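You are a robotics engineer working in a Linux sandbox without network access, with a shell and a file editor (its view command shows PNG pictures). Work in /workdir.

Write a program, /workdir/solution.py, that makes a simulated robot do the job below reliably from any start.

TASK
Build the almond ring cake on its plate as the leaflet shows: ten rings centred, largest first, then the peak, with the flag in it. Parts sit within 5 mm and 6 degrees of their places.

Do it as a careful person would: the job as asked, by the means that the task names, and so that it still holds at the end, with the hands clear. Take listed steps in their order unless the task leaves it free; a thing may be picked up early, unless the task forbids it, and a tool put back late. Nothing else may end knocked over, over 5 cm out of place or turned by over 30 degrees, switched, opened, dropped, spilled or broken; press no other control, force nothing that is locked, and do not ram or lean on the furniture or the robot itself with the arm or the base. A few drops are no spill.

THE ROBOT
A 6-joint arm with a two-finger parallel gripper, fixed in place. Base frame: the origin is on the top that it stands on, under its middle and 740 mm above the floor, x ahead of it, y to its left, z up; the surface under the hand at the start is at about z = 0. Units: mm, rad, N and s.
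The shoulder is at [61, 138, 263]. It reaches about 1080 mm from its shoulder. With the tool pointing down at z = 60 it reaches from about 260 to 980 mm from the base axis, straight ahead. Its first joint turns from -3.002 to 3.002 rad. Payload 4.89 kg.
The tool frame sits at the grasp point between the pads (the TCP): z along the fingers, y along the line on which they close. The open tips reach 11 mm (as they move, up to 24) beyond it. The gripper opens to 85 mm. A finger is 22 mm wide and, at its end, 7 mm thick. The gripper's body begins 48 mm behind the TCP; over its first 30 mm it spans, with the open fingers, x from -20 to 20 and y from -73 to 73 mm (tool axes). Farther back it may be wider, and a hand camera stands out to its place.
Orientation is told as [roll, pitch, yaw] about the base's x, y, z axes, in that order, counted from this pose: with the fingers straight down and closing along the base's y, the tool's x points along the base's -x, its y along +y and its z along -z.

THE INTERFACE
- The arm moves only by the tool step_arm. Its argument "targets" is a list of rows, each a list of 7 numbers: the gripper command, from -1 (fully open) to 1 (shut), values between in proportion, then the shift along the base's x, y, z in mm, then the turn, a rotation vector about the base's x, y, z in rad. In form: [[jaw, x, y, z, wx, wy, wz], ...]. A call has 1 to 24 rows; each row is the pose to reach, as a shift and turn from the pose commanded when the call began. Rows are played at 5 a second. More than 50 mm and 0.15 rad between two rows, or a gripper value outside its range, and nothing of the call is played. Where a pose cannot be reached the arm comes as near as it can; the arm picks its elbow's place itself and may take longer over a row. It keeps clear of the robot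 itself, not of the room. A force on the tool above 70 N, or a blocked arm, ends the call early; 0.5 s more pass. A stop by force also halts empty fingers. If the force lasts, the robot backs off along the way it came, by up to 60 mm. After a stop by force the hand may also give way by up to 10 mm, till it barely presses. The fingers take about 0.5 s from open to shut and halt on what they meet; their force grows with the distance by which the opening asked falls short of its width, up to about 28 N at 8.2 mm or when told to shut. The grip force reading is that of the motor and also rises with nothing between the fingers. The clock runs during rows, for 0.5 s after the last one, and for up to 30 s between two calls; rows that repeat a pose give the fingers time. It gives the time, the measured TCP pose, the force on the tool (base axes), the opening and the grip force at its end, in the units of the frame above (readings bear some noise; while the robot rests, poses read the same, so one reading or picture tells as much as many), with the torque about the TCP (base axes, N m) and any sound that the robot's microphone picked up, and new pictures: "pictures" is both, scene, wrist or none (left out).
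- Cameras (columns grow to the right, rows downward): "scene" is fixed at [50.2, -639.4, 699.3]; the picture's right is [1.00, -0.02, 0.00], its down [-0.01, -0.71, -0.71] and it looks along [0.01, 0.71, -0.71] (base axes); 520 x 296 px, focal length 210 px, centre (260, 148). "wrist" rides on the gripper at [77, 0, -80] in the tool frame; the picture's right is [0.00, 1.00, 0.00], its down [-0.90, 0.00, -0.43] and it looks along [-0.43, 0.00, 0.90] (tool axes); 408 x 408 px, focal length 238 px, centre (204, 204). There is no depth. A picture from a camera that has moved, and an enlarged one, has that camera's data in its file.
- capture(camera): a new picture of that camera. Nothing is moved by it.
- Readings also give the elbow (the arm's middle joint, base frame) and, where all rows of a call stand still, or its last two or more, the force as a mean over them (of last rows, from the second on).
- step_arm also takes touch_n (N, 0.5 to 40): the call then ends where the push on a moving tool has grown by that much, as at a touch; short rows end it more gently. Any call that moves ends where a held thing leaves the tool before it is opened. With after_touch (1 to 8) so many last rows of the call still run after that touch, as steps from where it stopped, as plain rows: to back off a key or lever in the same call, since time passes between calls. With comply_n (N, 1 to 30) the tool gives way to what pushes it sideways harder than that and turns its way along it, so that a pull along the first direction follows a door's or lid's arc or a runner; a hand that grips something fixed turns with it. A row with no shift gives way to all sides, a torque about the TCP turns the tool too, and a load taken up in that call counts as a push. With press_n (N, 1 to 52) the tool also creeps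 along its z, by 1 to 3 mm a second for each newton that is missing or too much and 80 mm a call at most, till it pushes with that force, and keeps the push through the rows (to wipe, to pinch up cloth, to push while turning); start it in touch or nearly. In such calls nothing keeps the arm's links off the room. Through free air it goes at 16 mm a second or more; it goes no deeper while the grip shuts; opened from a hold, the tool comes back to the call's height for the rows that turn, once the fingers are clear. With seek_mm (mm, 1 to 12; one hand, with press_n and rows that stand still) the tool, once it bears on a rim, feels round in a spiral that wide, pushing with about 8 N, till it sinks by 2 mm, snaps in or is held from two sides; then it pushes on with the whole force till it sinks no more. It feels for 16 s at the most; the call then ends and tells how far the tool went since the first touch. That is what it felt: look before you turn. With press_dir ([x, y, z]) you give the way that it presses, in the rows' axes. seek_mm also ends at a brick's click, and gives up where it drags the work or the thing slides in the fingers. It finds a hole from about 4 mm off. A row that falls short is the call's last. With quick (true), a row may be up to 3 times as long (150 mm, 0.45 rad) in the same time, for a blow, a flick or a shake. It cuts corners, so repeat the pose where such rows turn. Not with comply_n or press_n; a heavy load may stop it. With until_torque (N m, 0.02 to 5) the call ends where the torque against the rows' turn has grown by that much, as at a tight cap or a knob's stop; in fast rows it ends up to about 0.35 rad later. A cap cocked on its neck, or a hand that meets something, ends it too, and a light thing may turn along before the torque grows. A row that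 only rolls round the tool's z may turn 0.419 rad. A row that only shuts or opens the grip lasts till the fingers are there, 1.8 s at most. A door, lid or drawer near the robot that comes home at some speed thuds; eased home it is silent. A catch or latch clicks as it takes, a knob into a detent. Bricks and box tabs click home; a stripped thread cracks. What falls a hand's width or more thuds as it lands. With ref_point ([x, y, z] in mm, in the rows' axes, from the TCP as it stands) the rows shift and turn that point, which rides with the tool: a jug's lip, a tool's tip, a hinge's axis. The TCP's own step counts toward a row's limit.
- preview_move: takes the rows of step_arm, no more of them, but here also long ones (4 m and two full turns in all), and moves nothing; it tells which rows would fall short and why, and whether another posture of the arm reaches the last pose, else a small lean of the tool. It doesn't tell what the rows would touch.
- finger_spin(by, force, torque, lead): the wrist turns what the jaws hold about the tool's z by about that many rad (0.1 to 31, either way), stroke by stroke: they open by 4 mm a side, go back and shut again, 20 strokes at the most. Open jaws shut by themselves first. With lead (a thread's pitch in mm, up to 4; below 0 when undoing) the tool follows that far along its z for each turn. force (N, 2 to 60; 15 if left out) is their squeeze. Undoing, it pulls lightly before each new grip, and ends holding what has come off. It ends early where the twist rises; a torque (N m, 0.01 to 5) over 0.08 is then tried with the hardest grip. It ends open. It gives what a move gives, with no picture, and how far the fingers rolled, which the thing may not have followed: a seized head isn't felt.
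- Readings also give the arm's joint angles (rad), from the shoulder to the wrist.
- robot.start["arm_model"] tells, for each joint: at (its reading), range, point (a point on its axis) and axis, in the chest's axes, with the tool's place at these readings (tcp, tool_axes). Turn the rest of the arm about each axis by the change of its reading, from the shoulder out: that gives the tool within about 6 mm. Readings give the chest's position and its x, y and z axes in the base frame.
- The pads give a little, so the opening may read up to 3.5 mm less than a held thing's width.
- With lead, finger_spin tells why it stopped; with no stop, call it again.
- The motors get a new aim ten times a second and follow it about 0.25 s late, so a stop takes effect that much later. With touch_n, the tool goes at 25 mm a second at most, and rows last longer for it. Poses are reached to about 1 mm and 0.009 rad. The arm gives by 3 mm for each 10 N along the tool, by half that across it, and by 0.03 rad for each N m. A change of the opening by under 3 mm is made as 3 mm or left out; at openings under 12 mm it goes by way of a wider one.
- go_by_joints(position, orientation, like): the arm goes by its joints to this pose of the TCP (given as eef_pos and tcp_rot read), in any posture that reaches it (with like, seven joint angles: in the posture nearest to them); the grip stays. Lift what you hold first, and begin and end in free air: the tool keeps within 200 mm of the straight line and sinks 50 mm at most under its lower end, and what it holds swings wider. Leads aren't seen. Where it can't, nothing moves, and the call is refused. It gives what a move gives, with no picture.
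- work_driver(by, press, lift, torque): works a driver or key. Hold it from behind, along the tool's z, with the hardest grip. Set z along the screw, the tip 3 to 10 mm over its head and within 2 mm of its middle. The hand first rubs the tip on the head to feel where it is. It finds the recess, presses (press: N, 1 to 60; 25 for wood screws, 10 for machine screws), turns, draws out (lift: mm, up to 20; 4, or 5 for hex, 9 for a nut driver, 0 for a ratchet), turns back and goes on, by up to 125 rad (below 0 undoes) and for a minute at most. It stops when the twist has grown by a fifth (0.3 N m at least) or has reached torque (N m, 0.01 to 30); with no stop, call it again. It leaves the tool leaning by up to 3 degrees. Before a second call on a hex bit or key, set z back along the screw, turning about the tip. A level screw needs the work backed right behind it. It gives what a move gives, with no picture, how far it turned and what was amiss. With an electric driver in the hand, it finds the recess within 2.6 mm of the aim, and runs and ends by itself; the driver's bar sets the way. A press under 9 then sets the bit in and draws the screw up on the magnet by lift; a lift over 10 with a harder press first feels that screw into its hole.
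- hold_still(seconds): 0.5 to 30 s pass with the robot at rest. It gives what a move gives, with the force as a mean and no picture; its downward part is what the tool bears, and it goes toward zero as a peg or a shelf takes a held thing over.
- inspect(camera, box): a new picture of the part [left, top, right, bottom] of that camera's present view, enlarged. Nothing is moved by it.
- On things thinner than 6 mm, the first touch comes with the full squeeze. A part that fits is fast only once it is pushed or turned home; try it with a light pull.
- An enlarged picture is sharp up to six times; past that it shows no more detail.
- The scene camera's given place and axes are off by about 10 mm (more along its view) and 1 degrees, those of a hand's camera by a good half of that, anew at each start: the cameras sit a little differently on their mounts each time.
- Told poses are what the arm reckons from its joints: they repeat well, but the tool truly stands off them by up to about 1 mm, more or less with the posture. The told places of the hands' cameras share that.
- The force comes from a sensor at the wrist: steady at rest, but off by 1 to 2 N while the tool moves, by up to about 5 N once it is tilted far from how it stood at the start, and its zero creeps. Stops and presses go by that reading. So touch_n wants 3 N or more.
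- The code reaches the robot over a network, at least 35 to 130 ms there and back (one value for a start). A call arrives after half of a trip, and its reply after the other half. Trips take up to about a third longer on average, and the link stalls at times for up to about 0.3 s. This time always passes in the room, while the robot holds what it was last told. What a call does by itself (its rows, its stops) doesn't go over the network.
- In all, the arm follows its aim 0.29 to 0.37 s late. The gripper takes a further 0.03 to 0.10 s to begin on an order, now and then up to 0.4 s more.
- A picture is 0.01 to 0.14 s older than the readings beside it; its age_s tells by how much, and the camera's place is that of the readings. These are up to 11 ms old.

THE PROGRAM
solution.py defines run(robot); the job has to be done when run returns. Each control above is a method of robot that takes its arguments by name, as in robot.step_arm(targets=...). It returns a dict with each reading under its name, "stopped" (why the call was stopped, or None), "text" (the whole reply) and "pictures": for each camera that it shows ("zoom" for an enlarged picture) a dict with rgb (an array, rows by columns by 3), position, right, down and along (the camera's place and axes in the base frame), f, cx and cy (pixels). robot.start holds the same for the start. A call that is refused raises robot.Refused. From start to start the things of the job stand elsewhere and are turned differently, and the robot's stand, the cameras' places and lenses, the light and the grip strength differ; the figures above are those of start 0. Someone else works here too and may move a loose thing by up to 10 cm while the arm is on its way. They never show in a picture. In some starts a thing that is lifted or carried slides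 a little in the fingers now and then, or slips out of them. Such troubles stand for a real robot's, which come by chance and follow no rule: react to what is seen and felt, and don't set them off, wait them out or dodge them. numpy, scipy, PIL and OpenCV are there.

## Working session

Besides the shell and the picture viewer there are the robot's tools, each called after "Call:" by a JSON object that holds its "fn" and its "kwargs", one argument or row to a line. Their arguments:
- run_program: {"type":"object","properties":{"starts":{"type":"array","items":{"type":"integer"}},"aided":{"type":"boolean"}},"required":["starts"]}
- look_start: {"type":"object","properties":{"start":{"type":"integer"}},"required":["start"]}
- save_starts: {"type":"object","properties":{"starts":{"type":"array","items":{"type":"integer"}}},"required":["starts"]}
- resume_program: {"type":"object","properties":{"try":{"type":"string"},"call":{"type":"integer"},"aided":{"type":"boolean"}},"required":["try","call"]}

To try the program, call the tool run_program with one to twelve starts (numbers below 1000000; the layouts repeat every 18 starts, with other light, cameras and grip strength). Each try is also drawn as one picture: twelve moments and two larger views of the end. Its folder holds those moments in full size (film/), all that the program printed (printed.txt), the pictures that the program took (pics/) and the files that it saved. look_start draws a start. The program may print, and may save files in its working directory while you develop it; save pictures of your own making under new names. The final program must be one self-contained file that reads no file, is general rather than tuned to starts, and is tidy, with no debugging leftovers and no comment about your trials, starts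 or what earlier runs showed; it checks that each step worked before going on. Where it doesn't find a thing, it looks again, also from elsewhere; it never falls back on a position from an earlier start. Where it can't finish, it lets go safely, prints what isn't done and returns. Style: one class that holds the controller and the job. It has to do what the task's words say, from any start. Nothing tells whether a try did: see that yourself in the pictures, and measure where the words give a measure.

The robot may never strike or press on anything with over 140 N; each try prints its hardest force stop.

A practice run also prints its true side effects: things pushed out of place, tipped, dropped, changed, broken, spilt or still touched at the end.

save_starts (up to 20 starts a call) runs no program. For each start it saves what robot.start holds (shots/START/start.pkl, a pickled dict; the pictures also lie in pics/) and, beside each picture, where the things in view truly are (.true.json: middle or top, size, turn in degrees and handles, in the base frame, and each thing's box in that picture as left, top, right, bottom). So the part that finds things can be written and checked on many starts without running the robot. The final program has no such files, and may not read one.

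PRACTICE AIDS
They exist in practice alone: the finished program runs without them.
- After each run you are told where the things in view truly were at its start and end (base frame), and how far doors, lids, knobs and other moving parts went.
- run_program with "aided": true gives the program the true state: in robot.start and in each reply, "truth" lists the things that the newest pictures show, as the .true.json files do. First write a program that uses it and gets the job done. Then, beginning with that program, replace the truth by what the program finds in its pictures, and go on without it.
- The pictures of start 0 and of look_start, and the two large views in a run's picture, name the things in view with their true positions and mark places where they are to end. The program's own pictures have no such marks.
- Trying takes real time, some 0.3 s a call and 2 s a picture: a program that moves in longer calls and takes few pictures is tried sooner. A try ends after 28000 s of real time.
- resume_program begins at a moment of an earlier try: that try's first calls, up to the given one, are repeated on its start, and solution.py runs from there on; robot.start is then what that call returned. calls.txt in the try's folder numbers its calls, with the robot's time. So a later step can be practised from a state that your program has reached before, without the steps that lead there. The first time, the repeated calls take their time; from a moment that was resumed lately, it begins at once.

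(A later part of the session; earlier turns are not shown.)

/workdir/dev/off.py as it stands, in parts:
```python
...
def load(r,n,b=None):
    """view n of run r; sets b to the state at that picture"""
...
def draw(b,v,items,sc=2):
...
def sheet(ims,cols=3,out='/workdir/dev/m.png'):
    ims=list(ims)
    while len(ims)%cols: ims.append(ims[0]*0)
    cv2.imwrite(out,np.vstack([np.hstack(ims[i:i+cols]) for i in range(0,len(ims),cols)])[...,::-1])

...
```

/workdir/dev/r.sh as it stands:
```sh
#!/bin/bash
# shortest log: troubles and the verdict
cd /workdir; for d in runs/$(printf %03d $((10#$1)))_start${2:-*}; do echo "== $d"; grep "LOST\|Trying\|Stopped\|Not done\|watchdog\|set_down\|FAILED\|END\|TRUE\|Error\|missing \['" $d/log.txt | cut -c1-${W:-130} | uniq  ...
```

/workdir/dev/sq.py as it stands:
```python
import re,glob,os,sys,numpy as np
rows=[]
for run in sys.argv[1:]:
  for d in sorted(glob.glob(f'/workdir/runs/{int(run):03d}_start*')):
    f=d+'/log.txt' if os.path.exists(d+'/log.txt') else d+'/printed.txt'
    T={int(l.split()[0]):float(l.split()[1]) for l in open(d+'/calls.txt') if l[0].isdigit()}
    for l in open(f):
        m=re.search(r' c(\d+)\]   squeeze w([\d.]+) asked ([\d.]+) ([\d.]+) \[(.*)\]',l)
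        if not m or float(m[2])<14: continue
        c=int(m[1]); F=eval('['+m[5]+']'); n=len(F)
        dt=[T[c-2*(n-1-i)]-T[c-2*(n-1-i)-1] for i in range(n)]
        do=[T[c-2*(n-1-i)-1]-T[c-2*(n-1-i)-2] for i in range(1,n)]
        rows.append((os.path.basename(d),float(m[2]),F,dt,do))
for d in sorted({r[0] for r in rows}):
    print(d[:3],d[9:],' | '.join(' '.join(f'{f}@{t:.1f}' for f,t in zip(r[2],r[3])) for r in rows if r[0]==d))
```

Call:
{"fn": "run_program", "kwargs": {
  "starts": [513,520,541,542,545,546,547,548,551,552,554,557],
  "aided": true
}}

```text
start 513: the program ran to its end; ended at 821 s after 375 calls; force stops 0; side effects: none; picture: runs/067_start513/film.png
truly, at the start (base frame, mm): footed cake plate middle [569.0, 11.0, 15.0], turned 48.0 degrees; almond ring middle [395.0, -438.0, 14.0], turned -122.0 degrees; almond ring middle [974.0, 154.0, 16.0], turned 122.0 degrees; almond ring middle [302.0, -221.0, 16.0], turned 136.0 degrees; almond ring middle [583.0, -263.0, 16.0], turned 22.0 degrees; almond ring middle [848.0, 26.0, 16.0], turned 49.0 degrees; almond ring middle [807.0, 304.0, 16.0], turned -132.0 degrees; almond ring middle [786.0, 176.0, 16.0], turned 49.0 degrees; almond ring middle [472.0, -191.0, 16.0], turned -46.0 degrees; almond ring middle [378.0, -87.0, 16.0], turned 116.0 degrees; almond ring middle [745.0, 81.0, 16.0], turned 49.0 degrees; almond peak middle [869.0, 248.0, 21.0], turned 150.0 degrees; cake flag middle [647.0, 168.0, 12.0], turned -68.0 degrees; left cooling board middle [414.0, -237.0, 4.0], turned 45.0 degrees; ring cake leaflet middle [411.0, 219.0, 133.0], turned 53.0 degrees
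truly, at the end (base frame, mm): footed cake plate middle [569.0, 11.0, 15.0], turned 48.0 degrees; almond ring middle [569.0, 11.0, 38.0], turned -71.0 degrees; almond ring middle [569.0, 11.0, 54.0], turned 32.0 degrees; almond ring middle [568.0, 12.0, 70.0], turned 155.0 degrees; almond ring middle [569.0, 9.0, 86.0], turned 42.0 degrees; almond ring middle [569.0, 10.0, 102.0], turned 48.0 degrees; almond ring middle [569.0, 10.0, 118.0], turned -153.0 degrees; almond ring middle [570.0, 10.0, 134.0], turned 39.0 degrees; almond ring middle [570.0, 10.0, 150.0], turned -25.0 degrees; almond ring middle [568.0, 11.0, 166.0], turned 135.0 degrees; almond ring middle [568.0, 11.0, 182.0], turned 40.0 degrees; almond peak middle [570.0, 11.0, 203.0], turned 129.0 degrees; cake flag middle [569.0, -3.0, 229.0], turned -91.0 degrees; ring cake leaflet middle [409.0, 219.0, 133.0], turned 52.0 degrees

start 520: the program ran to its end; ended at 769 s after 368 calls; force stops 0; side effects: none; picture: runs/067_start520/film.png
truly, at the start (base frame, mm): footed cake plate middle [601.0, -40.0, 15.0], turned -132.0 degrees; almond ring middle [397.0, -367.0, 16.0], turned 42.0 degrees; almond ring middle [957.0, 144.0, 16.0], turned -130.0 degrees; almond ring middle [194.0, -250.0, 15.0], turned 70.0 degrees; almond ring middle [528.0, -261.0, 16.0], turned 42.0 degrees; almond ring middle [825.0, 19.0, 16.0], turned 45.0 degrees; almond ring middle [812.0, 330.0, 16.0], turned -114.0 degrees; almond ring middle [787.0, 162.0, 16.0], turned 116.0 degrees; almond ring middle [415.0, -194.0, 16.0], turned 42.0 degrees; almond ring middle [389.0, -112.0, 16.0], turned -140.0 degrees; almond ring middle [942.0, 309.0, 8.0], turned 11.0 degrees; almond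 peak middle [865.0, 216.0, 21.0], turned 88.0 degrees; cake flag middle [706.0, 117.0, 12.0], turned 136.0 degrees; ring cake leaflet middle [398.0, 194.0, 133.0], turned 42.0 degrees
truly, at the end (base frame, mm): footed cake plate middle [601.0, -40.0, 15.0], turned -132.0 degrees; almond ring middle [600.0, -40.0, 38.0], turned 82.0 degrees; almond ring middle [599.0, -40.0, 54.0], turned 149.0 degrees; almond ring middle [600.0, -39.0, 70.0], turned 114.0 degrees; almond ring middle [601.0, -41.0, 86.0], turned 61.0 degrees; almond ring middle [601.0, -40.0, 102.0], turned 34.0 degrees; almond ring middle [600.0, -41.0, 118.0], turned -135.0 degrees; almond ring middle [601.0, -40.0, 134.0], turned 96.0 degrees; almond ring middle [601.0, -40.0, 150.0], turned 62.0 degrees; almond ring middle [600.0, -41.0, 166.0], turned -135.0 degrees; almond ring middle [600.0, -41.0, 182.0], turned -17.0 degrees; almond peak middle [601.0, -40.0, 203.0], turned 81.0 degrees; cake flag middle [590.0, -48.0, 229.0], turned -146.0 degrees; ring cake leaflet middle [398.0, 190.0, 133.0], turned 42.0 degrees

start 541: the program ran to its end; ended at 761 s after 366 calls; force stops 0; side effects: none; picture: runs/067_start541/film.png
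truly, at the start (base frame, mm): footed cake plate middle [625.0, -34.0, 15.0], turned -135.0 degrees; almond ring middle [367.0, -422.0, 15.0], turned -46.0 degrees; almond ring middle [945.0, 103.0, 16.0], turned 62.0 degrees; almond ring middle [286.0, -230.0, 16.0], turned 45.0 degrees; almond ring middle [593.0, -239.0, 16.0], turned -52.0 degrees; almond ring middle [825.0, 19.0, 16.0], turned 45.0 degrees; almond ring middle [808.0, 316.0, 16.0], turned 45.0 degrees; almond ring middle [774.0, 174.0, 16.0], turned 45.0 degrees; almond ring middle [434.0, -167.0, 16.0], turned 12.0 degrees; almond ring middle [390.0, -53.0, 16.0], turned -100.0 degrees; almond ring middle [715.0, 108.0, 16.0], turned 164.0 degrees; almond peak middle [711.0, 251.0, 21.0], turned 45.0 degrees; cake flag middle [667.0, 145.0, 12.0], turned 116.0 degrees; ring cake leaflet middle [413.0, 227.0, 133.0], turned 51.0 degrees; right cooling board middle [817.0, 166.0, 14.0], turned 45.0 degrees
truly, at the end (base frame, mm): footed cake plate middle [625.0, -34.0, 15.0], turned -135.0 degrees; almond ring middle [625.0, -33.0, 38.0], turned 4.0 degrees; almond ring middle [625.0, -32.0, 54.0], turned -11.0 degrees; almond ring middle [625.0, -33.0, 70.0], turned 64.0 degrees; almond ring middle [625.0, -34.0, 86.0], turned -31.0 degrees; almond ring middle [625.0, -32.0, 102.0], turned 35.0 degrees; almond ring middle [625.0, -33.0, 118.0], turned 25.0 degrees; almond ring middle [625.0, -33.0, 134.0], turned 25.0 degrees; almond ring middle [625.0, -34.0, 150.0], turned 33.0 degrees; almond ring middle [626.0, -33.0, 166.0], turned -89.0 degrees; almond ring middle [625.0, -33.0, 182.0], turned 155.0 degrees; almond peak middle [625.0, -33.0, 203.0], turned 25.0 degrees; cake flag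 middle [618.0, -46.0, 229.0], turned -120.0 degrees; ring cake leaflet middle [414.0, 226.0, 133.0], turned 53.0 degrees

start 542: the program ran to its end; ended at 863 s after 414 calls; force stops 0; side effects: none; picture: runs/067_start542/film.png
truly, at the start (base frame, mm): footed cake plate middle [600.0, 50.0, 15.0], turned 126.0 degrees; almond ring middle [403.0, -399.0, 14.0], turned 118.0 degrees; almond ring middle [972.0, 195.0, 16.0], turned 44.0 degrees; almond ring middle [322.0, -194.0, 16.0], turned 45.0 degrees; almond ring middle [583.0, -209.0, 16.0], turned 45.0 degrees; almond ring middle [883.0, 76.0, 16.0], turned -141.0 degrees; almond ring middle [872.0, 333.0, 16.0], turned -125.0 degrees; almond ring middle [816.0, 174.0, 16.0], turned -134.0 degrees; almond ring middle [467.0, -148.0, 16.0], turned 45.0 degrees; almond ring middle [424.0, -65.0, 16.0], turned 30.0 degrees; almond ring middle [754.0, 125.0, 16.0], turned 44.0 degrees; almond peak middle [781.0, 271.0, 21.0], turned -39.0 degrees; cake flag middle [1002.0, 302.0, 7.0], turned 107.0 degrees; ring cake leaflet middle [410.0, 208.0, 133.0], turned 42.0 degrees; right cooling board middle [846.0, 208.0, 14.0], turned 44.0 degrees
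truly, at the end (base frame, mm): footed cake plate middle [600.0, 50.0, 15.0], turned 126.0 degrees; almond ring middle [600.0, 49.0, 38.0], turned 148.0 degrees; almond ring middle [600.0, 49.0, 54.0], turned -27.0 degrees; almond ring middle [601.0, 50.0, 70.0], turned 65.0 degrees; almond ring middle [602.0, 49.0, 86.0], turned 66.0 degrees; almond ring middle [601.0, 50.0, 102.0], turned -151.0 degrees; almond ring middle [601.0, 49.0, 118.0], turned -144.0 degrees; almond ring middle [600.0, 49.0, 134.0], turned -145.0 degrees; almond ring middle [600.0, 49.0, 150.0], turned 75.0 degrees; almond ring middle [599.0, 48.0, 166.0], turned 50.0 degrees; almond ring middle [600.0, 49.0, 182.0], turned 45.0 degrees; almond peak middle [601.0, 49.0, 202.0], turned -49.0 degrees; cake flag middle [595.0, 37.0, 229.0], turned -116.0 degrees; ring cake leaflet middle [412.0, 207.0, 133.0], turned 43.0 degrees

start 545: the program ran to its end; ended at 817 s after 373 calls; force stops 0; side effects: none; picture: runs/067_start545/film.png
truly, at the start (base frame, mm): footed cake plate middle [557.0, 18.0, 15.0], turned 40.0 degrees; almond ring middle [370.0, -410.0, 16.0], turned 25.0 degrees; almond ring middle [976.0, 129.0, 16.0], turned 166.0 degrees; almond ring middle [212.0, -265.0, 15.0], turned 163.0 degrees; almond ring middle [577.0, -248.0, 16.0], turned -149.0 degrees; almond ring middle [825.0, 19.0, 16.0], turned 45.0 degrees; almond ring middle [855.0, 276.0, 16.0], turned -146.0 degrees; almond ring middle [774.0, 173.0, 16.0], turned 45.0 degrees; almond ring middle [468.0, -147.0, 16.0], turned -108.0 degrees; almond ring middle [345.0, -123.0, 16.0], turned -150.0 degrees; almond ring middle [727.0, 81.0, 16.0], turned 45.0 degrees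; almond peak middle [728.0, 240.0, 21.0], turned -91.0 degrees; cake flag middle [690.0, 117.0, 12.0], turned -69.0 degrees; ring cake leaflet middle [387.0, 208.0, 133.0], turned 41.0 degrees; blue t-shirt middle [588.0, 622.0, 37.0], its own corners (two of the hem, then the upper outer ends) [[630.0, 643.0, 5.0], [595.0, 601.0, 5.0], [532.0, 539.0, 5.0], [584.0, 691.0, 5.0]], the middle of its top edge [566.0, 602.0, 61.0], 19% lying open; washing basin middle [590.0, 612.0, 43.0], turned 45.0 degrees
truly, at the end (base frame, mm): footed cake plate middle [557.0, 18.0, 15.0], turned 40.0 degrees; almond ring middle [558.0, 19.0, 38.0], turned 75.0 degrees; almond ring middle [558.0, 18.0, 54.0], turned 166.0 degrees; almond ring middle [557.0, 19.0, 70.0], turned -179.0 degrees; almond ring middle [557.0, 18.0, 86.0], turned -129.0 degrees; almond ring middle [557.0, 18.0, 102.0], turned 44.0 degrees; almond ring middle [557.0, 18.0, 118.0], turned -165.0 degrees; almond ring middle [558.0, 18.0, 134.0], turned 34.0 degrees; almond ring middle [557.0, 18.0, 150.0], turned -76.0 degrees; almond ring middle [556.0, 18.0, 166.0], turned -130.0 degrees; almond ring middle [556.0, 18.0, 182.0], turned 45.0 degrees; almond peak middle [557.0, 18.0, 203.0], turned -111.0 degrees; cake flag middle [545.0, 12.0, 229.0], turned -151.0 degrees; ring cake leaflet middle [388.0, 208.0, 133.0], turned 40.0 degrees

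start 546: the program ran to its end; ended at 757 s after 365 calls; force stops 0; side effects: none; picture: runs/067_start546/film.png
truly, at the start (base frame, mm): footed cake plate middle [600.0, -86.0, 15.0], turned 46.0 degrees; almond ring middle [366.0, -439.0, 16.0], turned -81.0 degrees; almond ring middle [931.0, 90.0, 16.0], turned 24.0 degrees; almond ring middle [246.0, -261.0, 16.0], turned 41.0 degrees; almond ring middle [532.0, -335.0, 16.0], turned -8.0 degrees; almond ring middle [790.0, -16.0, 16.0], turned 45.0 degrees; almond ring middle [834.0, 211.0, 16.0], turned -147.0 degrees; almond ring middle [739.0, 138.0, 16.0], turned 45.0 degrees; almond ring middle [462.0, -195.0, 16.0], turned -147.0 degrees; almond ring middle [390.0, -115.0, 16.0], turned -102.0 degrees; almond ring middle [692.0, 45.0, 16.0], turned 45.0 degrees; almond peak middle [675.0, 216.0, 21.0], turned 45.0 degrees; cake flag middle [631.0, 114.0, 12.0], turned -91.0 degrees; ring cake leaflet middle [376.0, 169.0, 133.0], turned 45.0 degrees; left cooling board middle [373.0, -277.0, 4.0], turned 41.0 degrees; right cooling board middle [781.0, 131.0, 14.0], turned 45.0 degrees
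truly, at the end (base frame, mm): footed cake plate middle [600.0, -86.0, 15.0], turned 46.0 degrees; almond ring middle [600.0, -86.0, 38.0], turned -41.0 degrees; almond ring middle [601.0, -86.0, 54.0], turned -47.0 degrees; almond ring middle [602.0, -86.0, 70.0], turned 70.0 degrees; almond ring middle [599.0, -86.0, 86.0], turned 11.0 degrees; almond ring middle [600.0, -86.0, 102.0], turned 35.0 degrees; almond ring middle [601.0, -86.0, 118.0], turned -168.0 degrees; almond ring middle [601.0, -86.0, 134.0], turned 25.0 degrees; almond ring middle [600.0, -87.0, 150.0], turned -127.0 degrees; almond ring middle [600.0, -86.0, 166.0], turned -83.0 degrees; almond ring middle [601.0, -86.0, 182.0], turned 25.0 degrees; almond peak middle [602.0, -85.0, 203.0], turned 27.0 degrees; cake flag middle [592.0, -95.0, 229.0], turned -134.0 degrees; ring cake leaflet middle [376.0, 168.0, 133.0], turned 45.0 degrees

start 547: the program ran to its end; ended at 1022 s after 497 calls; force stops 0; side effects: none; picture: runs/067_start547/film.png
truly, at the start (base frame, mm): footed cake plate middle [558.0, 10.0, 15.0], turned 40.0 degrees; almond ring middle [441.0, -380.0, 16.0], turned -161.0 degrees; almond ring middle [942.0, 111.0, 16.0], turned -144.0 degrees; almond ring middle [224.0, -282.0, 15.0], turned -167.0 degrees; almond ring middle [598.0, -245.0, 16.0], turned 79.0 degrees; almond ring middle [833.0, 19.0, 16.0], turned 48.0 degrees; almond ring middle [803.0, 315.0, 16.0], turned 48.0 degrees; almond ring middle [757.0, 182.0, 16.0], turned -129.0 degrees; almond ring middle [470.0, -176.0, 16.0], turned -134.0 degrees; almond ring middle [351.0, -77.0, 16.0], turned 126.0 degrees; almond ring middle [732.0, 76.0, 16.0], turned 48.0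 degrees; almond peak middle [708.0, 246.0, 21.0], turned 48.0 degrees; cake flag middle [682.0, 154.0, 12.0], turned -43.0 degrees; ring cake leaflet middle [360.0, 174.0, 133.0], turned 44.0 degrees; left cooling board middle [414.0, -237.0, 4.0], turned 45.0 degrees; right cooling board middle [818.0, 166.0, 14.0], turned 48.0 degrees
truly, at the end (base frame, mm): footed cake plate middle [558.0, 10.0, 15.0], turned 40.0 degrees; almond ring middle [559.0, 10.0, 38.0], turned -131.0 degrees; almond ring middle [559.0, 10.0, 54.0], turned -144.0 degrees; almond ring middle [559.0, 11.0, 70.0], turned -139.0 degrees; almond ring middle [558.0, 10.0, 86.0], turned 100.0 degrees; almond ring middle [559.0, 6.0, 102.0], turned 50.0 degrees; almond ring middle [558.0, 10.0, 118.0], turned 41.0 degrees; almond ring middle [557.0, 10.0, 134.0], turned -135.0 degrees; almond ring middle [559.0, 11.0, 150.0], turned -105.0 degrees; almond ring middle [559.0, 11.0, 166.0], turned 157.0 degrees; almond ring middle [557.0, 11.0, 182.0], turned 45.0 degrees; almond peak middle [559.0, 10.0, 203.0], turned 27.0 degrees; cake flag middle [548.0, 0.0, 229.0], turned -136.0 degrees; ring cake leaflet middle [361.0, 175.0, 133.0], turned 45.0 degrees

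start 548: the program ran to its end; ended at 702 s after 346 calls; force stops 0; side effects: none; picture: runs/067_start548/film.png
truly, at the start (base frame, mm): footed cake plate middle [566.0, 14.0, 15.0], turned 45.0 degrees; almond ring middle [392.0, -420.0, 16.0], turned 156.0 degrees; almond ring middle [924.0, 151.0, 16.0], turned 50.0 degrees; almond ring middle [205.0, -274.0, 14.0], turned 145.0 degrees; almond ring middle [577.0, -275.0, 16.0], turned -165.0 degrees; almond ring middle [853.0, 7.0, 16.0], turned 152.0 degrees; almond ring middle [805.0, 314.0, 16.0], turned 50.0 degrees; almond ring middle [783.0, 168.0, 16.0], turned 50.0 degrees; almond ring middle [446.0, -176.0, 16.0], turned 158.0 degrees; almond ring middle [419.0, -47.0, 16.0], turned -54.0 degrees; almond ring middle [708.0, 122.0, 16.0], turned 154.0 degrees; almond peak middle [713.0, 241.0, 21.0], turned 50.0 degrees; cake flag middle [888.0, 275.0, 12.0], turned -138.0 degrees; ring cake leaflet middle [421.0, 236.0, 133.0], turned 44.0 degrees
truly, at the end (base frame, mm): footed cake plate middle [566.0, 14.0, 15.0], turned 45.0 degrees; almond ring middle [565.0, 15.0, 38.0], turned -174.0 degrees; almond ring middle [565.0, 14.0, 54.0], turned -10.0 degrees; almond ring middle [566.0, 14.0, 70.0], turned 175.0 degrees; almond ring middle [565.0, 14.0, 86.0], turned -146.0 degrees; almond ring middle [566.0, 15.0, 102.0], turned 152.0 degrees; almond ring middle [566.0, 14.0, 118.0], turned 30.0 degrees; almond ring middle [565.0, 14.0, 134.0], turned 40.0 degrees; almond ring middle [566.0, 14.0, 150.0], turned 179.0 degrees; almond ring middle [566.0, 14.0, 166.0], turned -36.0 degrees; almond ring middle [566.0, 14.0, 182.0], turned 143.0 degrees; almond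 peak middle [566.0, 14.0, 203.0], turned 28.0 degrees; cake flag middle [557.0, 4.0, 229.0], turned -131.0 degrees; ring cake leaflet middle [432.0, 244.0, 133.0], turned 45.0 degrees

start 551: the program ran to its end; ended at 818 s after 380 calls; force stops 0; side effects: none; picture: runs/067_start551/film.png
truly, at the start (base frame, mm): footed cake plate middle [601.0, 49.0, 15.0], turned 45.0 degrees; almond ring middle [414.0, -372.0, 16.0], turned -43.0 degrees; almond ring middle [964.0, 202.0, 16.0], turned 46.0 degrees; almond ring middle [323.0, -192.0, 16.0], turned 43.0 degrees; almond ring middle [621.0, -252.0, 16.0], turned 174.0 degrees; almond ring middle [871.0, 56.0, 16.0], turned 131.0 degrees; almond ring middle [826.0, 379.0, 16.0], turned 137.0 degrees; almond ring middle [894.0, 302.0, 16.0], turned -47.0 degrees; almond ring middle [449.0, -141.0, 16.0], turned 97.0 degrees; almond ring middle [433.0, 1.0, 16.0], turned -40.0 degrees; almond ring middle [704.0, 184.0, 16.0], turned -16.0 degrees; almond peak middle [791.0, 281.0, 21.0], turned -65.0 degrees; cake flag middle [639.0, 227.0, 12.0], turned 155.0 degrees; ring cake leaflet middle [373.0, 191.0, 133.0], turned 48.0 degrees; right cooling board middle [838.0, 210.0, 14.0], turned 46.0 degrees
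truly, at the end (base frame, mm): footed cake plate middle [601.0, 50.0, 15.0], turned 45.0 degrees; almond ring middle [601.0, 49.0, 38.0], turned 8.0 degrees; almond ring middle [601.0, 50.0, 54.0], turned -45.0 degrees; almond ring middle [601.0, 50.0, 70.0], turned 63.0 degrees; almond ring middle [601.0, 50.0, 86.0], turned -166.0 degrees; almond ring middle [602.0, 50.0, 102.0], turned 122.0 degrees; almond ring middle [602.0, 49.0, 118.0], turned 115.0 degrees; almond ring middle [602.0, 50.0, 134.0], turned -106.0 degrees; almond ring middle [602.0, 49.0, 150.0], turned 118.0 degrees; almond ring middle [602.0, 50.0, 166.0], turned -38.0 degrees; almond ring middle [601.0, 50.0, 182.0], turned -26.0 degrees; almond peak middle [601.0, 50.0, 203.0], turned -86.0 degrees; cake flag middle [592.0, 39.0, 229.0], turned -131.0 degrees; ring cake leaflet middle [374.0, 192.0, 133.0], turned 47.0 degrees

start 552: the program ran to its end; ended at 782 s after 370 calls; force stops 0; side effects: none; picture: runs/067_start552/film.png
truly, at the start (base frame, mm): footed cake plate middle [590.0, -2.0, 15.0], turned -43.0 degrees; almond ring middle [417.0, -374.0, 16.0], turned 104.0 degrees; almond ring middle [943.0, 156.0, 16.0], turned 45.0 degrees; almond ring middle [187.0, -257.0, 14.0], turned -87.0 degrees; almond ring middle [534.0, -253.0, 16.0], turned 40.0 degrees; almond ring middle [825.0, 19.0, 16.0], turned 45.0 degrees; almond ring middle [861.0, 277.0, 16.0], turned -87.0 degrees; almond ring middle [774.0, 173.0, 16.0], turned 45.0 degrees; almond ring middle [423.0, -183.0, 16.0], turned 40.0 degrees; almond ring middle [341.0, -86.0, 16.0], turned 133.0 degrees; almond ring middle [727.0, 81.0, 16.0], turned 45.0 degrees; almond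 peak middle [711.0, 251.0, 21.0], turned 45.0 degrees; cake flag middle [655.0, 125.0, 11.0], turned -169.0 degrees; ring cake leaflet middle [406.0, 218.0, 133.0], turned 49.0 degrees; right cooling board middle [817.0, 166.0, 14.0], turned 45.0 degrees
truly, at the end (base frame, mm): footed cake plate middle [590.0, -2.0, 15.0], turned -43.0 degrees; almond ring middle [592.0, -3.0, 38.0], turned 153.0 degrees; almond ring middle [590.0, -2.0, 54.0], turned -25.0 degrees; almond ring middle [591.0, -2.0, 70.0], turned -27.0 degrees; almond ring middle [592.0, -3.0, 86.0], turned 59.0 degrees; almond ring middle [591.0, -2.0, 102.0], turned 34.0 degrees; almond ring middle [591.0, -2.0, 118.0], turned -107.0 degrees; almond ring middle [590.0, -2.0, 134.0], turned 34.0 degrees; almond ring middle [591.0, -2.0, 150.0], turned 62.0 degrees; almond ring middle [590.0, -2.0, 166.0], turned 164.0 degrees; almond ring middle [590.0, -3.0, 182.0], turned 45.0 degrees; almond peak middle [590.0, -2.0, 202.0], turned 15.0 degrees; cake flag middle [601.0, 7.0, 227.0], turned 42.0 degrees; ring cake leaflet middle [405.0, 218.0, 133.0], turned 47.0 degrees

start 554: the program ran to its end; ended at 795 s after 376 calls; force stops 0; side effects: none; picture: runs/067_start554/film.png
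truly, at the start (base frame, mm): footed cake plate middle [555.0, 19.0, 15.0], turned 46.0 degrees; almond ring middle [409.0, -426.0, 15.0], turned -37.0 degrees; almond ring middle [975.0, 155.0, 16.0], turned 12.0 degrees; almond ring middle [226.0, -275.0, 15.0], turned -148.0 degrees; almond ring middle [560.0, -270.0, 16.0], turned -164.0 degrees; almond ring middle [825.0, 19.0, 16.0], turned 45.0 degrees; almond ring middle [835.0, 270.0, 16.0], turned -34.0 degrees; almond ring middle [774.0, 174.0, 16.0], turned 45.0 degrees; almond ring middle [462.0, -129.0, 16.0], turned 152.0 degrees; almond ring middle [342.0, -76.0, 16.0], turned 41.0 degrees; almond ring middle [694.0, 115.0, 16.0], turned -105.0 degrees; almond peak middle [711.0, 251.0, 21.0], turned 45.0 degrees; cake flag middle [661.0, 187.0, 42.0], turned 45.0 degrees; ring cake leaflet middle [375.0, 168.0, 133.0], turned 47.0 degrees
truly, at the end (base frame, mm): footed cake plate middle [555.0, 19.0, 15.0], turned 46.0 degrees; almond ring middle [556.0, 19.0, 38.0], turned 2.0 degrees; almond ring middle [554.0, 19.0, 54.0], turned -78.0 degrees; almond ring middle [554.0, 20.0, 70.0], turned -119.0 degrees; almond ring middle [555.0, 19.0, 86.0], turned -146.0 degrees; almond ring middle [555.0, 19.0, 102.0], turned 45.0 degrees; almond ring middle [556.0, 19.0, 118.0], turned -54.0 degrees; almond ring middle [555.0, 19.0, 134.0], turned 35.0 degrees; almond ring middle [555.0, 19.0, 150.0], turned 171.0 degrees; almond ring middle [555.0, 20.0, 166.0], turned 73.0 degrees; almond ring middle [556.0, 19.0, 182.0], turned -117.0 degrees; almond peak middle [554.0, 20.0, 203.0], turned 27.0 degrees; cake flag middle [568.0, 17.0, 229.0], turned -10.0 degrees; ring cake leaflet middle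 [376.0, 168.0, 133.0], turned 47.0 degrees

start 557: the program ran to its end; ended at 744 s after 358 calls; force stops 0; side effects: none; picture: runs/067_start557/film.png
truly, at the start (base frame, mm): footed cake plate middle [572.0, 2.0, 15.0], turned 47.0 degrees; almond ring middle [375.0, -438.0, 15.0], turned 136.0 degrees; almond ring middle [943.0, 156.0, 16.0], turned 45.0 degrees; almond ring middle [228.0, -266.0, 16.0], turned -102.0 degrees; almond ring middle [490.0, -293.0, 16.0], turned 21.0 degrees; almond ring middle [843.0, 33.0, 16.0], turned 145.0 degrees; almond ring middle [808.0, 316.0, 16.0], turned 45.0 degrees; almond ring middle [774.0, 173.0, 16.0], turned 45.0 degrees; almond ring middle [421.0, -163.0, 16.0], turned 133.0 degrees; almond ring middle [389.0, -35.0, 16.0], turned 40.0 degrees; almond ring middle [716.0, 83.0, 16.0], turned 179.0 degrees; almond peak middle [737.0, 256.0, 21.0], turned 60.0 degrees; cake flag middle [667.0, 124.0, 12.0], turned -156.0 degrees; ring cake leaflet middle [377.0, 195.0, 133.0], turned 41.0 degrees; right cooling board middle [817.0, 166.0, 14.0], turned 45.0 degrees
truly, at the end (base frame, mm): footed cake plate middle [572.0, 2.0, 15.0], turned 47.0 degrees; almond ring middle [572.0, 0.0, 38.0], turned -175.0 degrees; almond ring middle [571.0, 3.0, 54.0], turned 45.0 degrees; almond ring middle [571.0, 2.0, 70.0], turned -82.0 degrees; almond ring middle [573.0, 2.0, 86.0], turned 41.0 degrees; almond ring middle [571.0, 1.0, 102.0], turned 147.0 degrees; almond ring middle [571.0, 1.0, 118.0], turned 24.0 degrees; almond ring middle [571.0, 1.0, 134.0], turned 35.0 degrees; almond ring middle [571.0, 1.0, 150.0], turned 155.0 degrees; almond ring middle [571.0, 1.0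, 166.0], turned 50.0 degrees; almond ring middle [571.0, 2.0, 182.0], turned 176.0 degrees; almond peak middle [571.0, 2.0, 202.0], turned 41.0 degrees; cake flag middle [583.0, 12.0, 228.0], turned 40.0 degrees; ring cake leaflet middle [378.0, 193.0, 133.0], turned 42.0 degrees
```

```bash
cd /workdir; W=90 dev/r.sh 67 | grep -v "slipped out\|END"; python dev/sq.py 67 | sed 's/@[0-9.]*//g; s/ | / /g'; grep -n "100 mm\|inspect\|offs" runs/067_start547/log.txt | cut -c1-190
```

```text
== runs/067_start513
TRUE off/z/tilt 0/0/0 0/0/0 1/0/0 2/0/0 1/0/0 1/0/0 1/0/0 1/0/0 1/0/0 1/0/0 1/0/0 0/0/0
== runs/067_start520
Trying again: a move ended early (stopped in row 16: the held thing left the tool; the com
Trying again: the 120 mm ring has slid in the fingers.
TRUE off/z/tilt 1/0/0 2/0/0 1/0/0 1/0/0 0/0/0 1/0/0 0/0/0 0/0/0 1/0/0 1/0/0 0/0/0 1/0/0
== runs/067_start541
Trying again: the 100 mm ring has slid in the fingers.
TRUE off/z/tilt 1/0/0 2/0/0 1/0/0 0/0/0 2/0/0 1/0/0 1/0/0 0/0/0 1/0/0 1/0/0 1/0/0 0/0/0
== runs/067_start542
Trying again: the 130 mm ring has moved.
[211s p35 c96]   LOST 130 mm ring [888.5, 210.3, 67.4] stopped in row 6: the held thing le
Trying again: something is in the way of the fingers at the flag.
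TRUE off/z/tilt 1/0/0 1/0/0 1/0/0 2/0/0 1/0/0 1/0/0 1/0/0 1/0/0 2/0/0 1/0/0 1/-0/0 1/0/0
== runs/067_start545
Trying again: the 120 mm ring has moved.
TRUE off/z/tilt 1/0/0 1/0/0 1/0/0 0/0/0 0/0/0 0/0/0 1/0/0 0/0/0 1/0/0 1/0/0 0/0/0 1/0/0
== runs/067_start546
Trying again: the 120 mm ring has slid in the fingers.
TRUE off/z/tilt 0/0/0 1/0/0 2/0/0 1/0/0 0/0/0 1/0/0 1/0/0 1/0/0 0/0/0 1/0/0 2/0/0 2/0/0
== runs/067_start547
Trying again: the 120 mm ring has moved.
Trying again: the 80 mm ring has slid in the fingers.
TRUE off/z/tilt 1/0/0 1/0/0 1/0/0 0/0/0 4/0/0 0/0/0 1/0/0 1/0/0 1/0/0 1/0/0 1/0/0 0/0/2
== runs/067_start548
TRUE off/z/tilt 1/0/0 1/0/0 0/0/0 1/0/0 1/0/0 0/0/0 1/0/0 0/0/0 0/0/0 0/0/0 0/0/0 1/0/0
== runs/067_start551
TRUE off/z/tilt 1/0/0 0/0/0 0/0/0 0/0/0 1/0/0 1/0/0 1/0/0 1/0/0 1/0/0 0/0/0 0/0/0 0/0/0
== runs/067_start552
Trying again: the 80 mm ring has moved.
TRUE off/z/tilt 2/0/0 0/0/0 1/0/0 2/0/0 1/0/0 1/0/0 0/0/0 1/0/0 0/0/0 1/0/0 0/-0/1 1/-2/0
== runs/067_start554
Trying again: the 50 mm ring has moved.
TRUE off/z/tilt 1/0/0 1/0/0 1/0/0 0/0/0 0/0/0 1/0/0 0/0/0 0/0/0 1/0/0 1/0/0 1/0/0 1/0/0
== runs/067_start557
Trying again: the 50 mm ring has slid in the fingers.
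TRUE off/z/tilt 2/0/0 1/0/0 1/0/0 1/0/0 1/0/0 1/0/0 1/0/0 1/0/0 1/0/0 1/0/0 1/-0/0 1/-1/2
067 513 9.2 15.4 12.5 8.8 10.0 8.7 8.4 7.0 13.6 11.1 15.5 26.0
067 520 14.5 10.8 11.7 11.1 8.3 8.6 8.4 11.4 14.7 10.4 11.4
067 541 11.1 8.4 10.6 9.3 8.5 8.2 8.2 9.2 11.9 9.6 13.0
067 542 18.1 13.2 14.7 4.8 13.5 9.6 6.4 9.7 0.1 3.1 5.2 7.8 7.7 14.9
067 545 11.4 10.8 10.7 8.7 9.3 7.4 7.2 8.9 13.1 8.3 11.7
067 546 14.9 15.5 9.3 10.6 10.1 8.0 9.6 13.2 10.5 13.3 13.3
067 547 13.7 7.7 9.5 8.1 9.0 7.0 9.7 9.2 7.3 8.0 7.8 5.7 12.0 9.0 13.3
067 548 16.9 14.0 13.5 10.2 10.0 5.9 9.4 10.6 13.7 11.5 15.4
067 551 13.3 5.7 8.8 9.0 9.9 8.0 9.3 11.0 13.1 13.6 13.6
067 552 5.6 13.0 13.1 9.4 9.4 7.8 9.0 10.1 10.3 7.1 13.5
067 554 4.2 11.4 13.9 11.1 10.8 8.5 8.6 9.6 8.9 11.8 14.0 11.4
067 557 9.2 9.5 9.5 6.4 9.5 8.4 6.4 7.4 12.4 11.8 10.8
35:[348s p64 c169] look 100 mm ring n1 share 0.91/384 [833.9  19.8  16.2] t0.2 err[0.9 0.8 0.2] T0 seat-off 
36:[348s p64 c169]   grip 100 mm ring cost 0.0 angles [-11.6   0.    0.2  -3.4] room 45
41:[379s p70 c186] look 100 mm ring n1 share 0.99/290 [559.9   9.6 102.6] t0.1 err[0.9 0.6 0.6] T0 seat-off [ 1.5 -0.7  0.3]
61:[506s p94 c250] inspect 6 -> 5 0.92/225 0.66/147 0.66/61 0.52/71 0.48/86 0.74/261
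62:[506s p94 c250]    offs 0.5 1.3 0.8 0.3 4.2 10.1
69:[568s p105 c278] inspect 5 -> 5 0.95/277 0.56/87 0.59/78 0.58/85 0.65/289
70:[568s p105 c278]    offs 0.5 1.2 0.5 0.4 4.0
138:[971s p177 c474] inspect 12 -> 12 0.84/399 0.95/100 0.73/74 0.54/65 0.64/67 0.55/64 0.49/85 0.70/83 0.60/82 0.55/83 0.54/94 0.76/247
139:[971s p177 c474]    offs 0.6 0.7 0.1 0.5 3.5 2.2 1.0 0.5 1.2 1.7 1.2 1.1
```

```bash
cd /workdir; sed -n 41,72p runs/067_start547/log.txt | cut -c1-200; echo; grep -A7 "look 70 mm" runs/067_start542/log.txt | head -9 | cut -c1-200; echo; grep -B6 -A6 "ended early" runs/067_start520/log.txt | cut -c1-330
```

```text
[379s p70 c186] look 100 mm ring n1 share 0.99/290 [559.9   9.6 102.6] t0.1 err[0.9 0.6 0.6] T0 seat-off [ 1.5 -0.7  0.3]
[387s p72 c190] look 90 mm ring n1 share 0.91/384 [803.5 315.5  16. ] t0.3 err[0.5 0.5 0. ] T0 seat-off 
[387s p72 c190]   grip 90 mm ring cost 0.0 angles [15.9  0.   0.3 -0.9] room 48
[393s p73 c193]   lower left 0.0 [-0.7  0.3  0.5] F [0.2, 0.3, 0.4] 
[394s p73 c194]   squeeze w19.3 asked 16.5 18.8 [7.0]
[400s p74 c197]   hold same n1 share 0.93/92 [666.1 117.6  48.5] t0.4 err[0.1 0.6 0.5] T0 | was 0.4 err[ 0.1  0.5 -0.2] T0 F 6.7
[404s p75 c199]   hover same [557.6  10.8 140.1] t0.4 err[ 0.6 -0.2  0.1] T0
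[420s p78 c207] look 90 mm ring n1 share 0.98/272 [558.7  10.5 118.8] t0.1 err[0.7 0.5 0.8] T0 seat-off [0.3 0.1 0.5]
[428s p80 c211] look 80 mm ring n1 share 0.89/288 [757.1 182.2  16.3] t0.1 err[0.1 0.2 0.3] T0 seat-off 
[428s p80 c211]   grip 80 mm ring cost 0.0 angles [ 1.4  0.   0.1 -1.4] room 48
[433s p81 c214]   lower left 0.0 [ 0.3 -0.2  0.1] F [-0.3, 0.2, 0.9] 
[435s p81 c215]   squeeze w19.8 asked 16.9 19.2 [9.7]
[439s p82 c218]   hold same n1 share 0.91/75 [686.8  83.8  48. ] t0.5 err[ 0.8 -0.2  1. ] T0 | was 0.4 err[-0.3 -0.4  0.7] T0 F 10.3
[442s p83 c220]   hover same [558.2  10.5 156.2] t0.4 err[-0.8 -0.5  0.2] T1
[458s p86 c228] look 80 mm ring n1 share 0.79/188 [562.2  14.8 134.6] t0.1 err[ 0.2 -0.2  0.6] T0 seat-off [3.8 4.5 0.4]
[458s p86 c228]   grip 80 mm ring cost 0.1 angles [-10.3   0.1   0.    0.3] room 48
[466s p87 c231]   lower left 0.0 [-0.6 -0.5 -0.3] F [0.2, 0.2, 0.4] 
[467s p87 c232]   squeeze w19.8 asked 17.2 19.2 [9.2]
[473s p88 c235]   hold same n1 share 0.87/79 [ 598.9 -244.6   40.1] t0.6 err[0.9 0.4 0.1] T1 | was 0.2 err[0.8 0.3 0. ] T1 F 9.2
[485s p90 c241] look 80 mm ring n1 share 0.89/288 [ 598.  -244.8   15.9] t0.1 err[ 1.   0.2 -0.1] T0 seat-off 
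[506s p94 c250] inspect 6 -> 5 0.92/225 0.66/147 0.66/61 0.52/71 0.48/86 0.74/261
[506s p94 c250]    offs 0.5 1.3 0.8 0.3 4.2 10.1
[518s p97 c256] look 90 mm ring n1 share 0.93/248 [558.5  20.6 118.6] t0.1 err[ 0.5 -0.4  0.6] T0 seat-off [-0.1 10.2  0.3]
[518s p97 c256]   grip 90 mm ring cost 1.0 angles [-15.3   7.6   8.8 -49.1] room 48
[527s p98 c259]   lower left 0.0 [-0.8  0.6  0.3] F [0.7, -0.3, -0.1] 
[528s p98 c260]   squeeze w19.3 asked 16.7 18.8 [7.3]
[535s p99 c263]   hold same n1 share 0.87/114 [ 441.2 -379.1   39.7] t0.9 err[ 0.2 -0.1  0.7] T1 | was 0.3 err[ 0.4 -0.7  0.9] T1 F 6.7
[547s p101 c269] look 90 mm ring n1 share 0.88/384 [ 442.  -378.4   16.5] t0.2 err[1.  0.6 0.5] T0 seat-off 
[568s p105 c278] inspect 5 -> 5 0.95/277 0.56/87 0.59/78 0.58/85 0.65/289
[568s p105 c278]    offs 0.5 1.2 0.5 0.4 4.0
[577s p107 c282] look 90 mm ring n1 share 0.90/384 [ 441.9 -378.3   16.2] t0.3 err[0.9 0.7 0.2] T0 seat-off 
[577s p107 c282]   grip 90 mm ring cost 0.0 angles [-55.4   0.1   0.3   0.4] room 41

[474s p85 c231] look 70 mm ring n1 share 0.89/288 [ 466.  -149.8   16.5] t0.2 err[-1.  -1.8  0.5] T0 seat-off 
[474s p85 c231]   grip 70 mm ring cost 0.0 angles [-38.4  -0.1   0.1  -6.6] room 40
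[480s p86 c234]   lower left 0.0 [-0.2 -0.2 -0.2] F [-0.3, 0.0, 0.4] 
[487s p86 c239]   squeeze w70.0 asked 61.9 62.9 [0.1, 3.1, 5.2]
[491s p87 c242]   hold SLID [-1.1 -0.6  1.8] 1deg n1 share 0.89/124 [529.6 -75.7  46.6] t1.3 err[ 0.6 -1.7 -1.4] T0 | was 0.1 err[ 0.1 -0.7  0.1] T0 F 5.3
[496s p88 c244]   hover same [599.7  47.6 172.2] t0.1 err[ 0.7 -2.4 -1.8] T1
[512s p91 c252] look 70 mm ring n1 share 0.77/163 [599.6  47.8 149. ] t0.4 err[-0.4 -1.2 -1. ] T0 seat-off [-0.5 -0.2 -1.3]
[523s p93 c257] look 60 mm ring n1 share 0.88/288 [423.8 -66.2  16. ] t0.1 err[-0.2 -1.2  0. ] T0 seat-off 
[523s p93 c257]   grip 60 mm ring cost 0.0 angles [-31.6  -0.1   0.    1.6] room 42

[202s p35 c95] look 130 mm ring n1 share 0.96/437 [599.4 -40.5  54.7] t0.2 err[ 0.4 -0.5  0.7] T0 seat-off [-1.1  0.4  0.5]
[214s p37 c100] look 120 mm ring n2 share 0.90/384 [ 194.3 -249.9   15.4] t7.6 err[0.3 0.1 0.4] T7 seat-off 
[214s p37 c100]   grip 120 mm ring cost 1.2 angles [-82.3  13.    2.7  23.4] room 21
[219s p38 c103]   lower left 0.0 [0.2 0.1 0.3] F [0.6, -1.3, -0.6] 
[221s p38 c104]   squeeze w18.4 asked 15.8 18.0 [11.7]
[226s p38 c106]   SHORT clock: 226.5 | eef_pos: [497.1, -105.1, 74.7] | tcp_rot: [0.133, 0.189, -1.018] | contact_force: [0.3, -1.5, -0.6] | moment: [0.18, 0.06, 0.05] | opening: 16.4 | gripper_force: 5.0 | joint angles: [-0.648, 0.351, 0.0, 2.264, 2.487, 1.381, 0.37] | elbow: [181.1, -83.1, 662.1] | joints allow a turn about th
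Trying again: a move ended early (stopped in row 16: the held thing left the tool; the commanded pose is now the measured one).
[228s p39 c108]   hold SLID [-6.2  0.2  6.7] 6deg n19 share 0.87/82 [ 457.4 -128.1   71.8] t10.6 err[ 0.4 -0.1  0.8] T15 | was 7.6 err[-2.7  2.3  8.4] T15 F 5.1
[233s p40 c110]   hover SLID [600.2 -41.1  92.1] t0.3 err[ 0.2 -1.1  1.1] T6
Trying again: the 120 mm ring has slid in the fingers.
[237s p41 c113]   hold SLID [-1.8  0.3  2.8] 1deg n1 share 0.87/112 [763.4 -84.2 121.5] t1.4 err[ 0.4 -1.2 -0.5] T7 | was 0.3 err[-0.8 -1.3  2.5] T7 F 5.3
[240s p42 c115]   hover same [600.6 -40.9  91.9] t0.2 err[-0.4 -0.9 -0.1] T7
[257s p45 c123] look 120 mm ring n1 share 0.91/393 [600.2 -39.9  70.9] t0.1 err[ 0.2 -0.9  0.9] T0 seat-off [-0.4  1.   0.6]
```

```bash
cd /workdir; cat dev/oval.py; python dev/oval.py 67 65 2>&1 | cut -c1-220 | head -30; sed -n 232,241p runs/067_start542/calls.txt; python - <<'E'
exec(open('/workdir/dev/off.py').read())
ims=[]
for r,ns in (('067_start542',(86,87,90)),('067_start547',(83,84,85))):
    for n in ns:
        b,v=load(r,n); ims.append(draw(b,v,[],1))
sheet(ims,3)
E
```

```text
exec(open('/workdir/dev/off.py').read())
import re
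def oval(b,vs,part,T):
    R=part.radius; best=None
    for s0,a0 in [(0,0)]+[(0.06,a) for a in np.radians(range(0,180,30))]:
        u=np.array([np.cos(a0),np.sin(a0)]); M=np.eye(2)-s0*np.outer(u,u); c=T[:3,3].copy()
        for span in (6,4,2.5,2):
            F=np.eye(4); F[:2,:2]=M; F[:3,3]=c
            A=np.diag([.01,.01,1,10,10,10.]); y=np.zeros(6); sc=0
            for v in vs:
                e=b.edges(v,part,F,span); m=b.misses(e,F); N=e.normals; X=e.model
                J=np.column_stack([N,N[:,0]*X[:,0],N[:,1]*X[:,1],N[:,0]*X[:,1]+N[:,1]*X[:,0]])
                w=1/(1+(m/(0.25*span))**2); A+=J.T@(J*w[:,None]); y+=J.T@(m*w); sc+=(abs(m)<1).sum()
            d=np.linalg.solve(A,y); c+=d[:3]; M=M+np.array([[d[3],d[5]],[d[5],d[4]]])
        if best is None or sc>best[0]: best=(sc,np.linalg.eigvalsh(M))
        if s0==0 and sc>0.8*sum(b.edges(v,part,F,2).seen for v in vs): break
    return best[1]
for d in sorted(glob.glob(f'/workdir/runs/{int(sys.argv[1]):03d}_start{sys.argv[2] if len(sys.argv)>2 else "*"}')):
    r=os.path.basename(d); sq={}; print('==',r)
    for l in open(d+'/log.txt' if os.path.exists(d+'/log.txt') else d+'/printed.txt'):
        m=re.search(r'grip (.*) cost',l)
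        if m: cur=m[1]
        m=re.search(r'squeeze (.*)',l)
        if m: sq.setdefault(cur,[]).append(m[1])
        m=re.search(r' p(\d+) c\d+\] look (\d+ mm ring|peak) .*share ([\d.]+).*seat-off \[',l)
        if m and m[2] in sq:
            n=int(m[1]); b=None; vs=[]
            for k in (n-2,n-1,n):
                b,v=load(r,k,b); vs.append(v)
            part=next(p for p in b.parts if p.name==m[2]); t=true_of(v,part)
            T=pose(np.array(t['centre'])-(0,0,8 if part.kind=='ring' else 12.5)) if t else part.pose
            ev=oval(b,vs,part,T)
            print(f"{m[2][:3]} sh{m[3]} dent {100*(ev[1]-ev[0]):4.1f}% ",' | '.join(sq[m[2]]))
232 477.0 s step_arm
233 477.0 s capture
234 480.2 s step_arm
235 481.8 s step_arm
236 483.1 s step_arm
237 484.2 s step_arm
238 485.6 s step_arm
239 487.1 s step_arm
240 489.1 s step_arm
241 491.2 s step_arm
```

View /workdir/dev/m.png

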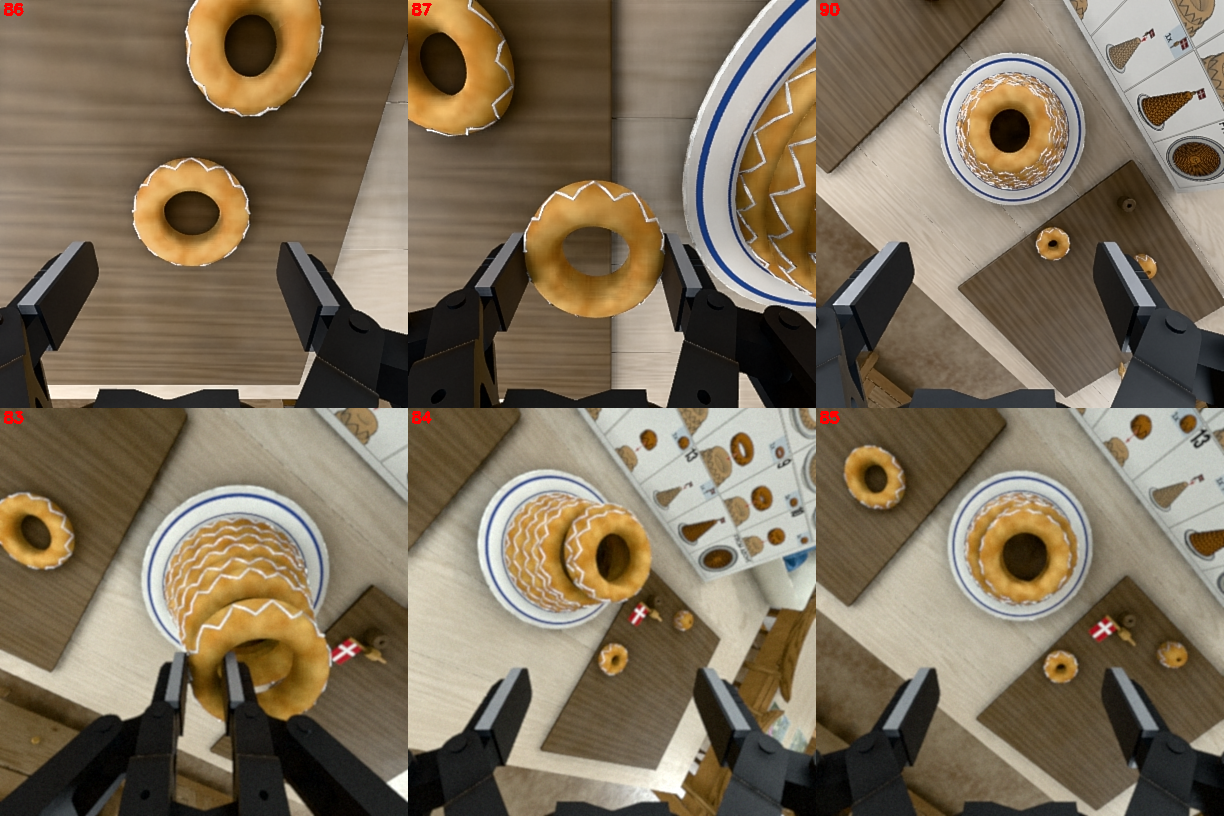

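```bash
cd /workdir; python dev/oval.py 67 542 2>&1 | cut -c1-150; python dev/oval.py 65 110 | sed -n 9p | cut -c1-150; python dev/oval.py 66 513 | cut -c1-120;  python dev/oval.py 66 520 | cut -c1-120
```

```text
== 067_start542
140 sh0.90 dent  0.5%  w18.2 asked 15.3 18.0 [18.1]
130 sh0.95 dent  0.2%  w18.3 asked 15.6 18.0 [13.2] | w18.3 asked 15.6 18.0 [14.7]
120 sh0.91 dent  0.1%  w18.4 asked 15.9 17.1 [4.8]
110 sh0.93 dent  0.1%  w18.6 asked 16.0 18.0 [13.5]
100 sh0.95 dent  0.6%  w18.9 asked 16.6 18.0 [9.6]
90  sh0.94 dent  0.6%  w19.3 asked 17.1 18.8 [6.4]
80  sh0.96 dent  1.0%  w19.8 asked 17.4 19.1 [9.7]
70  sh0.77 dent  5.0%  w70.0 asked 61.9 62.9 [0.1, 3.1, 5.2]
60  sh0.94 dent  2.0%  w60.0 asked 54.5 56.3 [7.8]
50  sh0.93 dent  2.3%  w50.0 asked 44.3 46.1 [7.7]
pea sh0.94 dent  9.6%  w38.0 asked 32.2 34.8 [14.9]
70  sh0.87 dent  4.7%  w70.0 asked 61.6 62.7 [1.0, 4.1, 5.5]
== 066_start513
140 sh0.90 dent  0.6%  w18.2 asked 14.6 16.7 [12.1]
130 sh0.93 dent  1.0%  w18.3 asked 14.9 17.9 [19.6]
120 sh0.93 dent  0.2%  w18.4 asked 15.2 17.9 [15.1]
110 sh0.91 dent  0.3%  w18.6 asked 15.5 17.5 [11.7]
100 sh1.00 dent  0.3%  w18.9 asked 15.8 18.2 [12.4]
90  sh0.91 dent  0.6%  w19.3 asked 16.3 18.2 [11.5]
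90  sh0.98 dent  0.4%  w19.3 asked 16.3 18.2 [11.5] | w19.3 asked 16.3 18.2 [12.9] | w19.3 asked 16.3 18.2 [11.8]
80  sh0.98 dent  0.4%  w19.8 asked 17.0 19.4 [12.2]
70  sh0.97 dent  1.2%  w70.0 asked 63.8 65.7 [9.5]
60  sh0.92 dent  0.3%  w60.0 asked 53.8 57.4 [15.5]
50  sh0.96 dent  1.0%  w50.0 asked 43.8 46.4 [15.3]
pea sh0.98 dent  5.6%  w38.0 asked 31.8 35.3 [18.0]
== 066_start520
140 sh0.91 dent  0.6%  w18.2 asked 14.1 17.6 [17.4]
130 sh0.90 dent  0.2%  w18.3 asked 14.3 16.8 [13.3]
120 sh0.93 dent  0.2%  w18.4 asked 14.6 18.0 [14.7]
110 sh0.93 dent  0.2%  w18.6 asked 14.9 18.0 [14.7]
100 sh0.95 dent  0.3%  w18.9 asked 15.3 18.4 [13.9]
90  sh0.96 dent  0.7%  w19.3 asked 15.8 18.8 [14.1]
80  sh0.94 dent  1.4%  w19.8 asked 16.4 19.2 [14.2]
70  sh0.92 dent  1.2%  w70.0 asked 63.2 66.4 [11.9]
60  sh0.90 dent  2.5%  w60.0 asked 53.2 57.6 [17.8]
50  sh0.94 dent  2.3%  w50.0 asked 43.2 46.4 [14.6]
pea sh0.97 dent 10.3%  w38.0 asked 31.2 34.4 [14.5]
```

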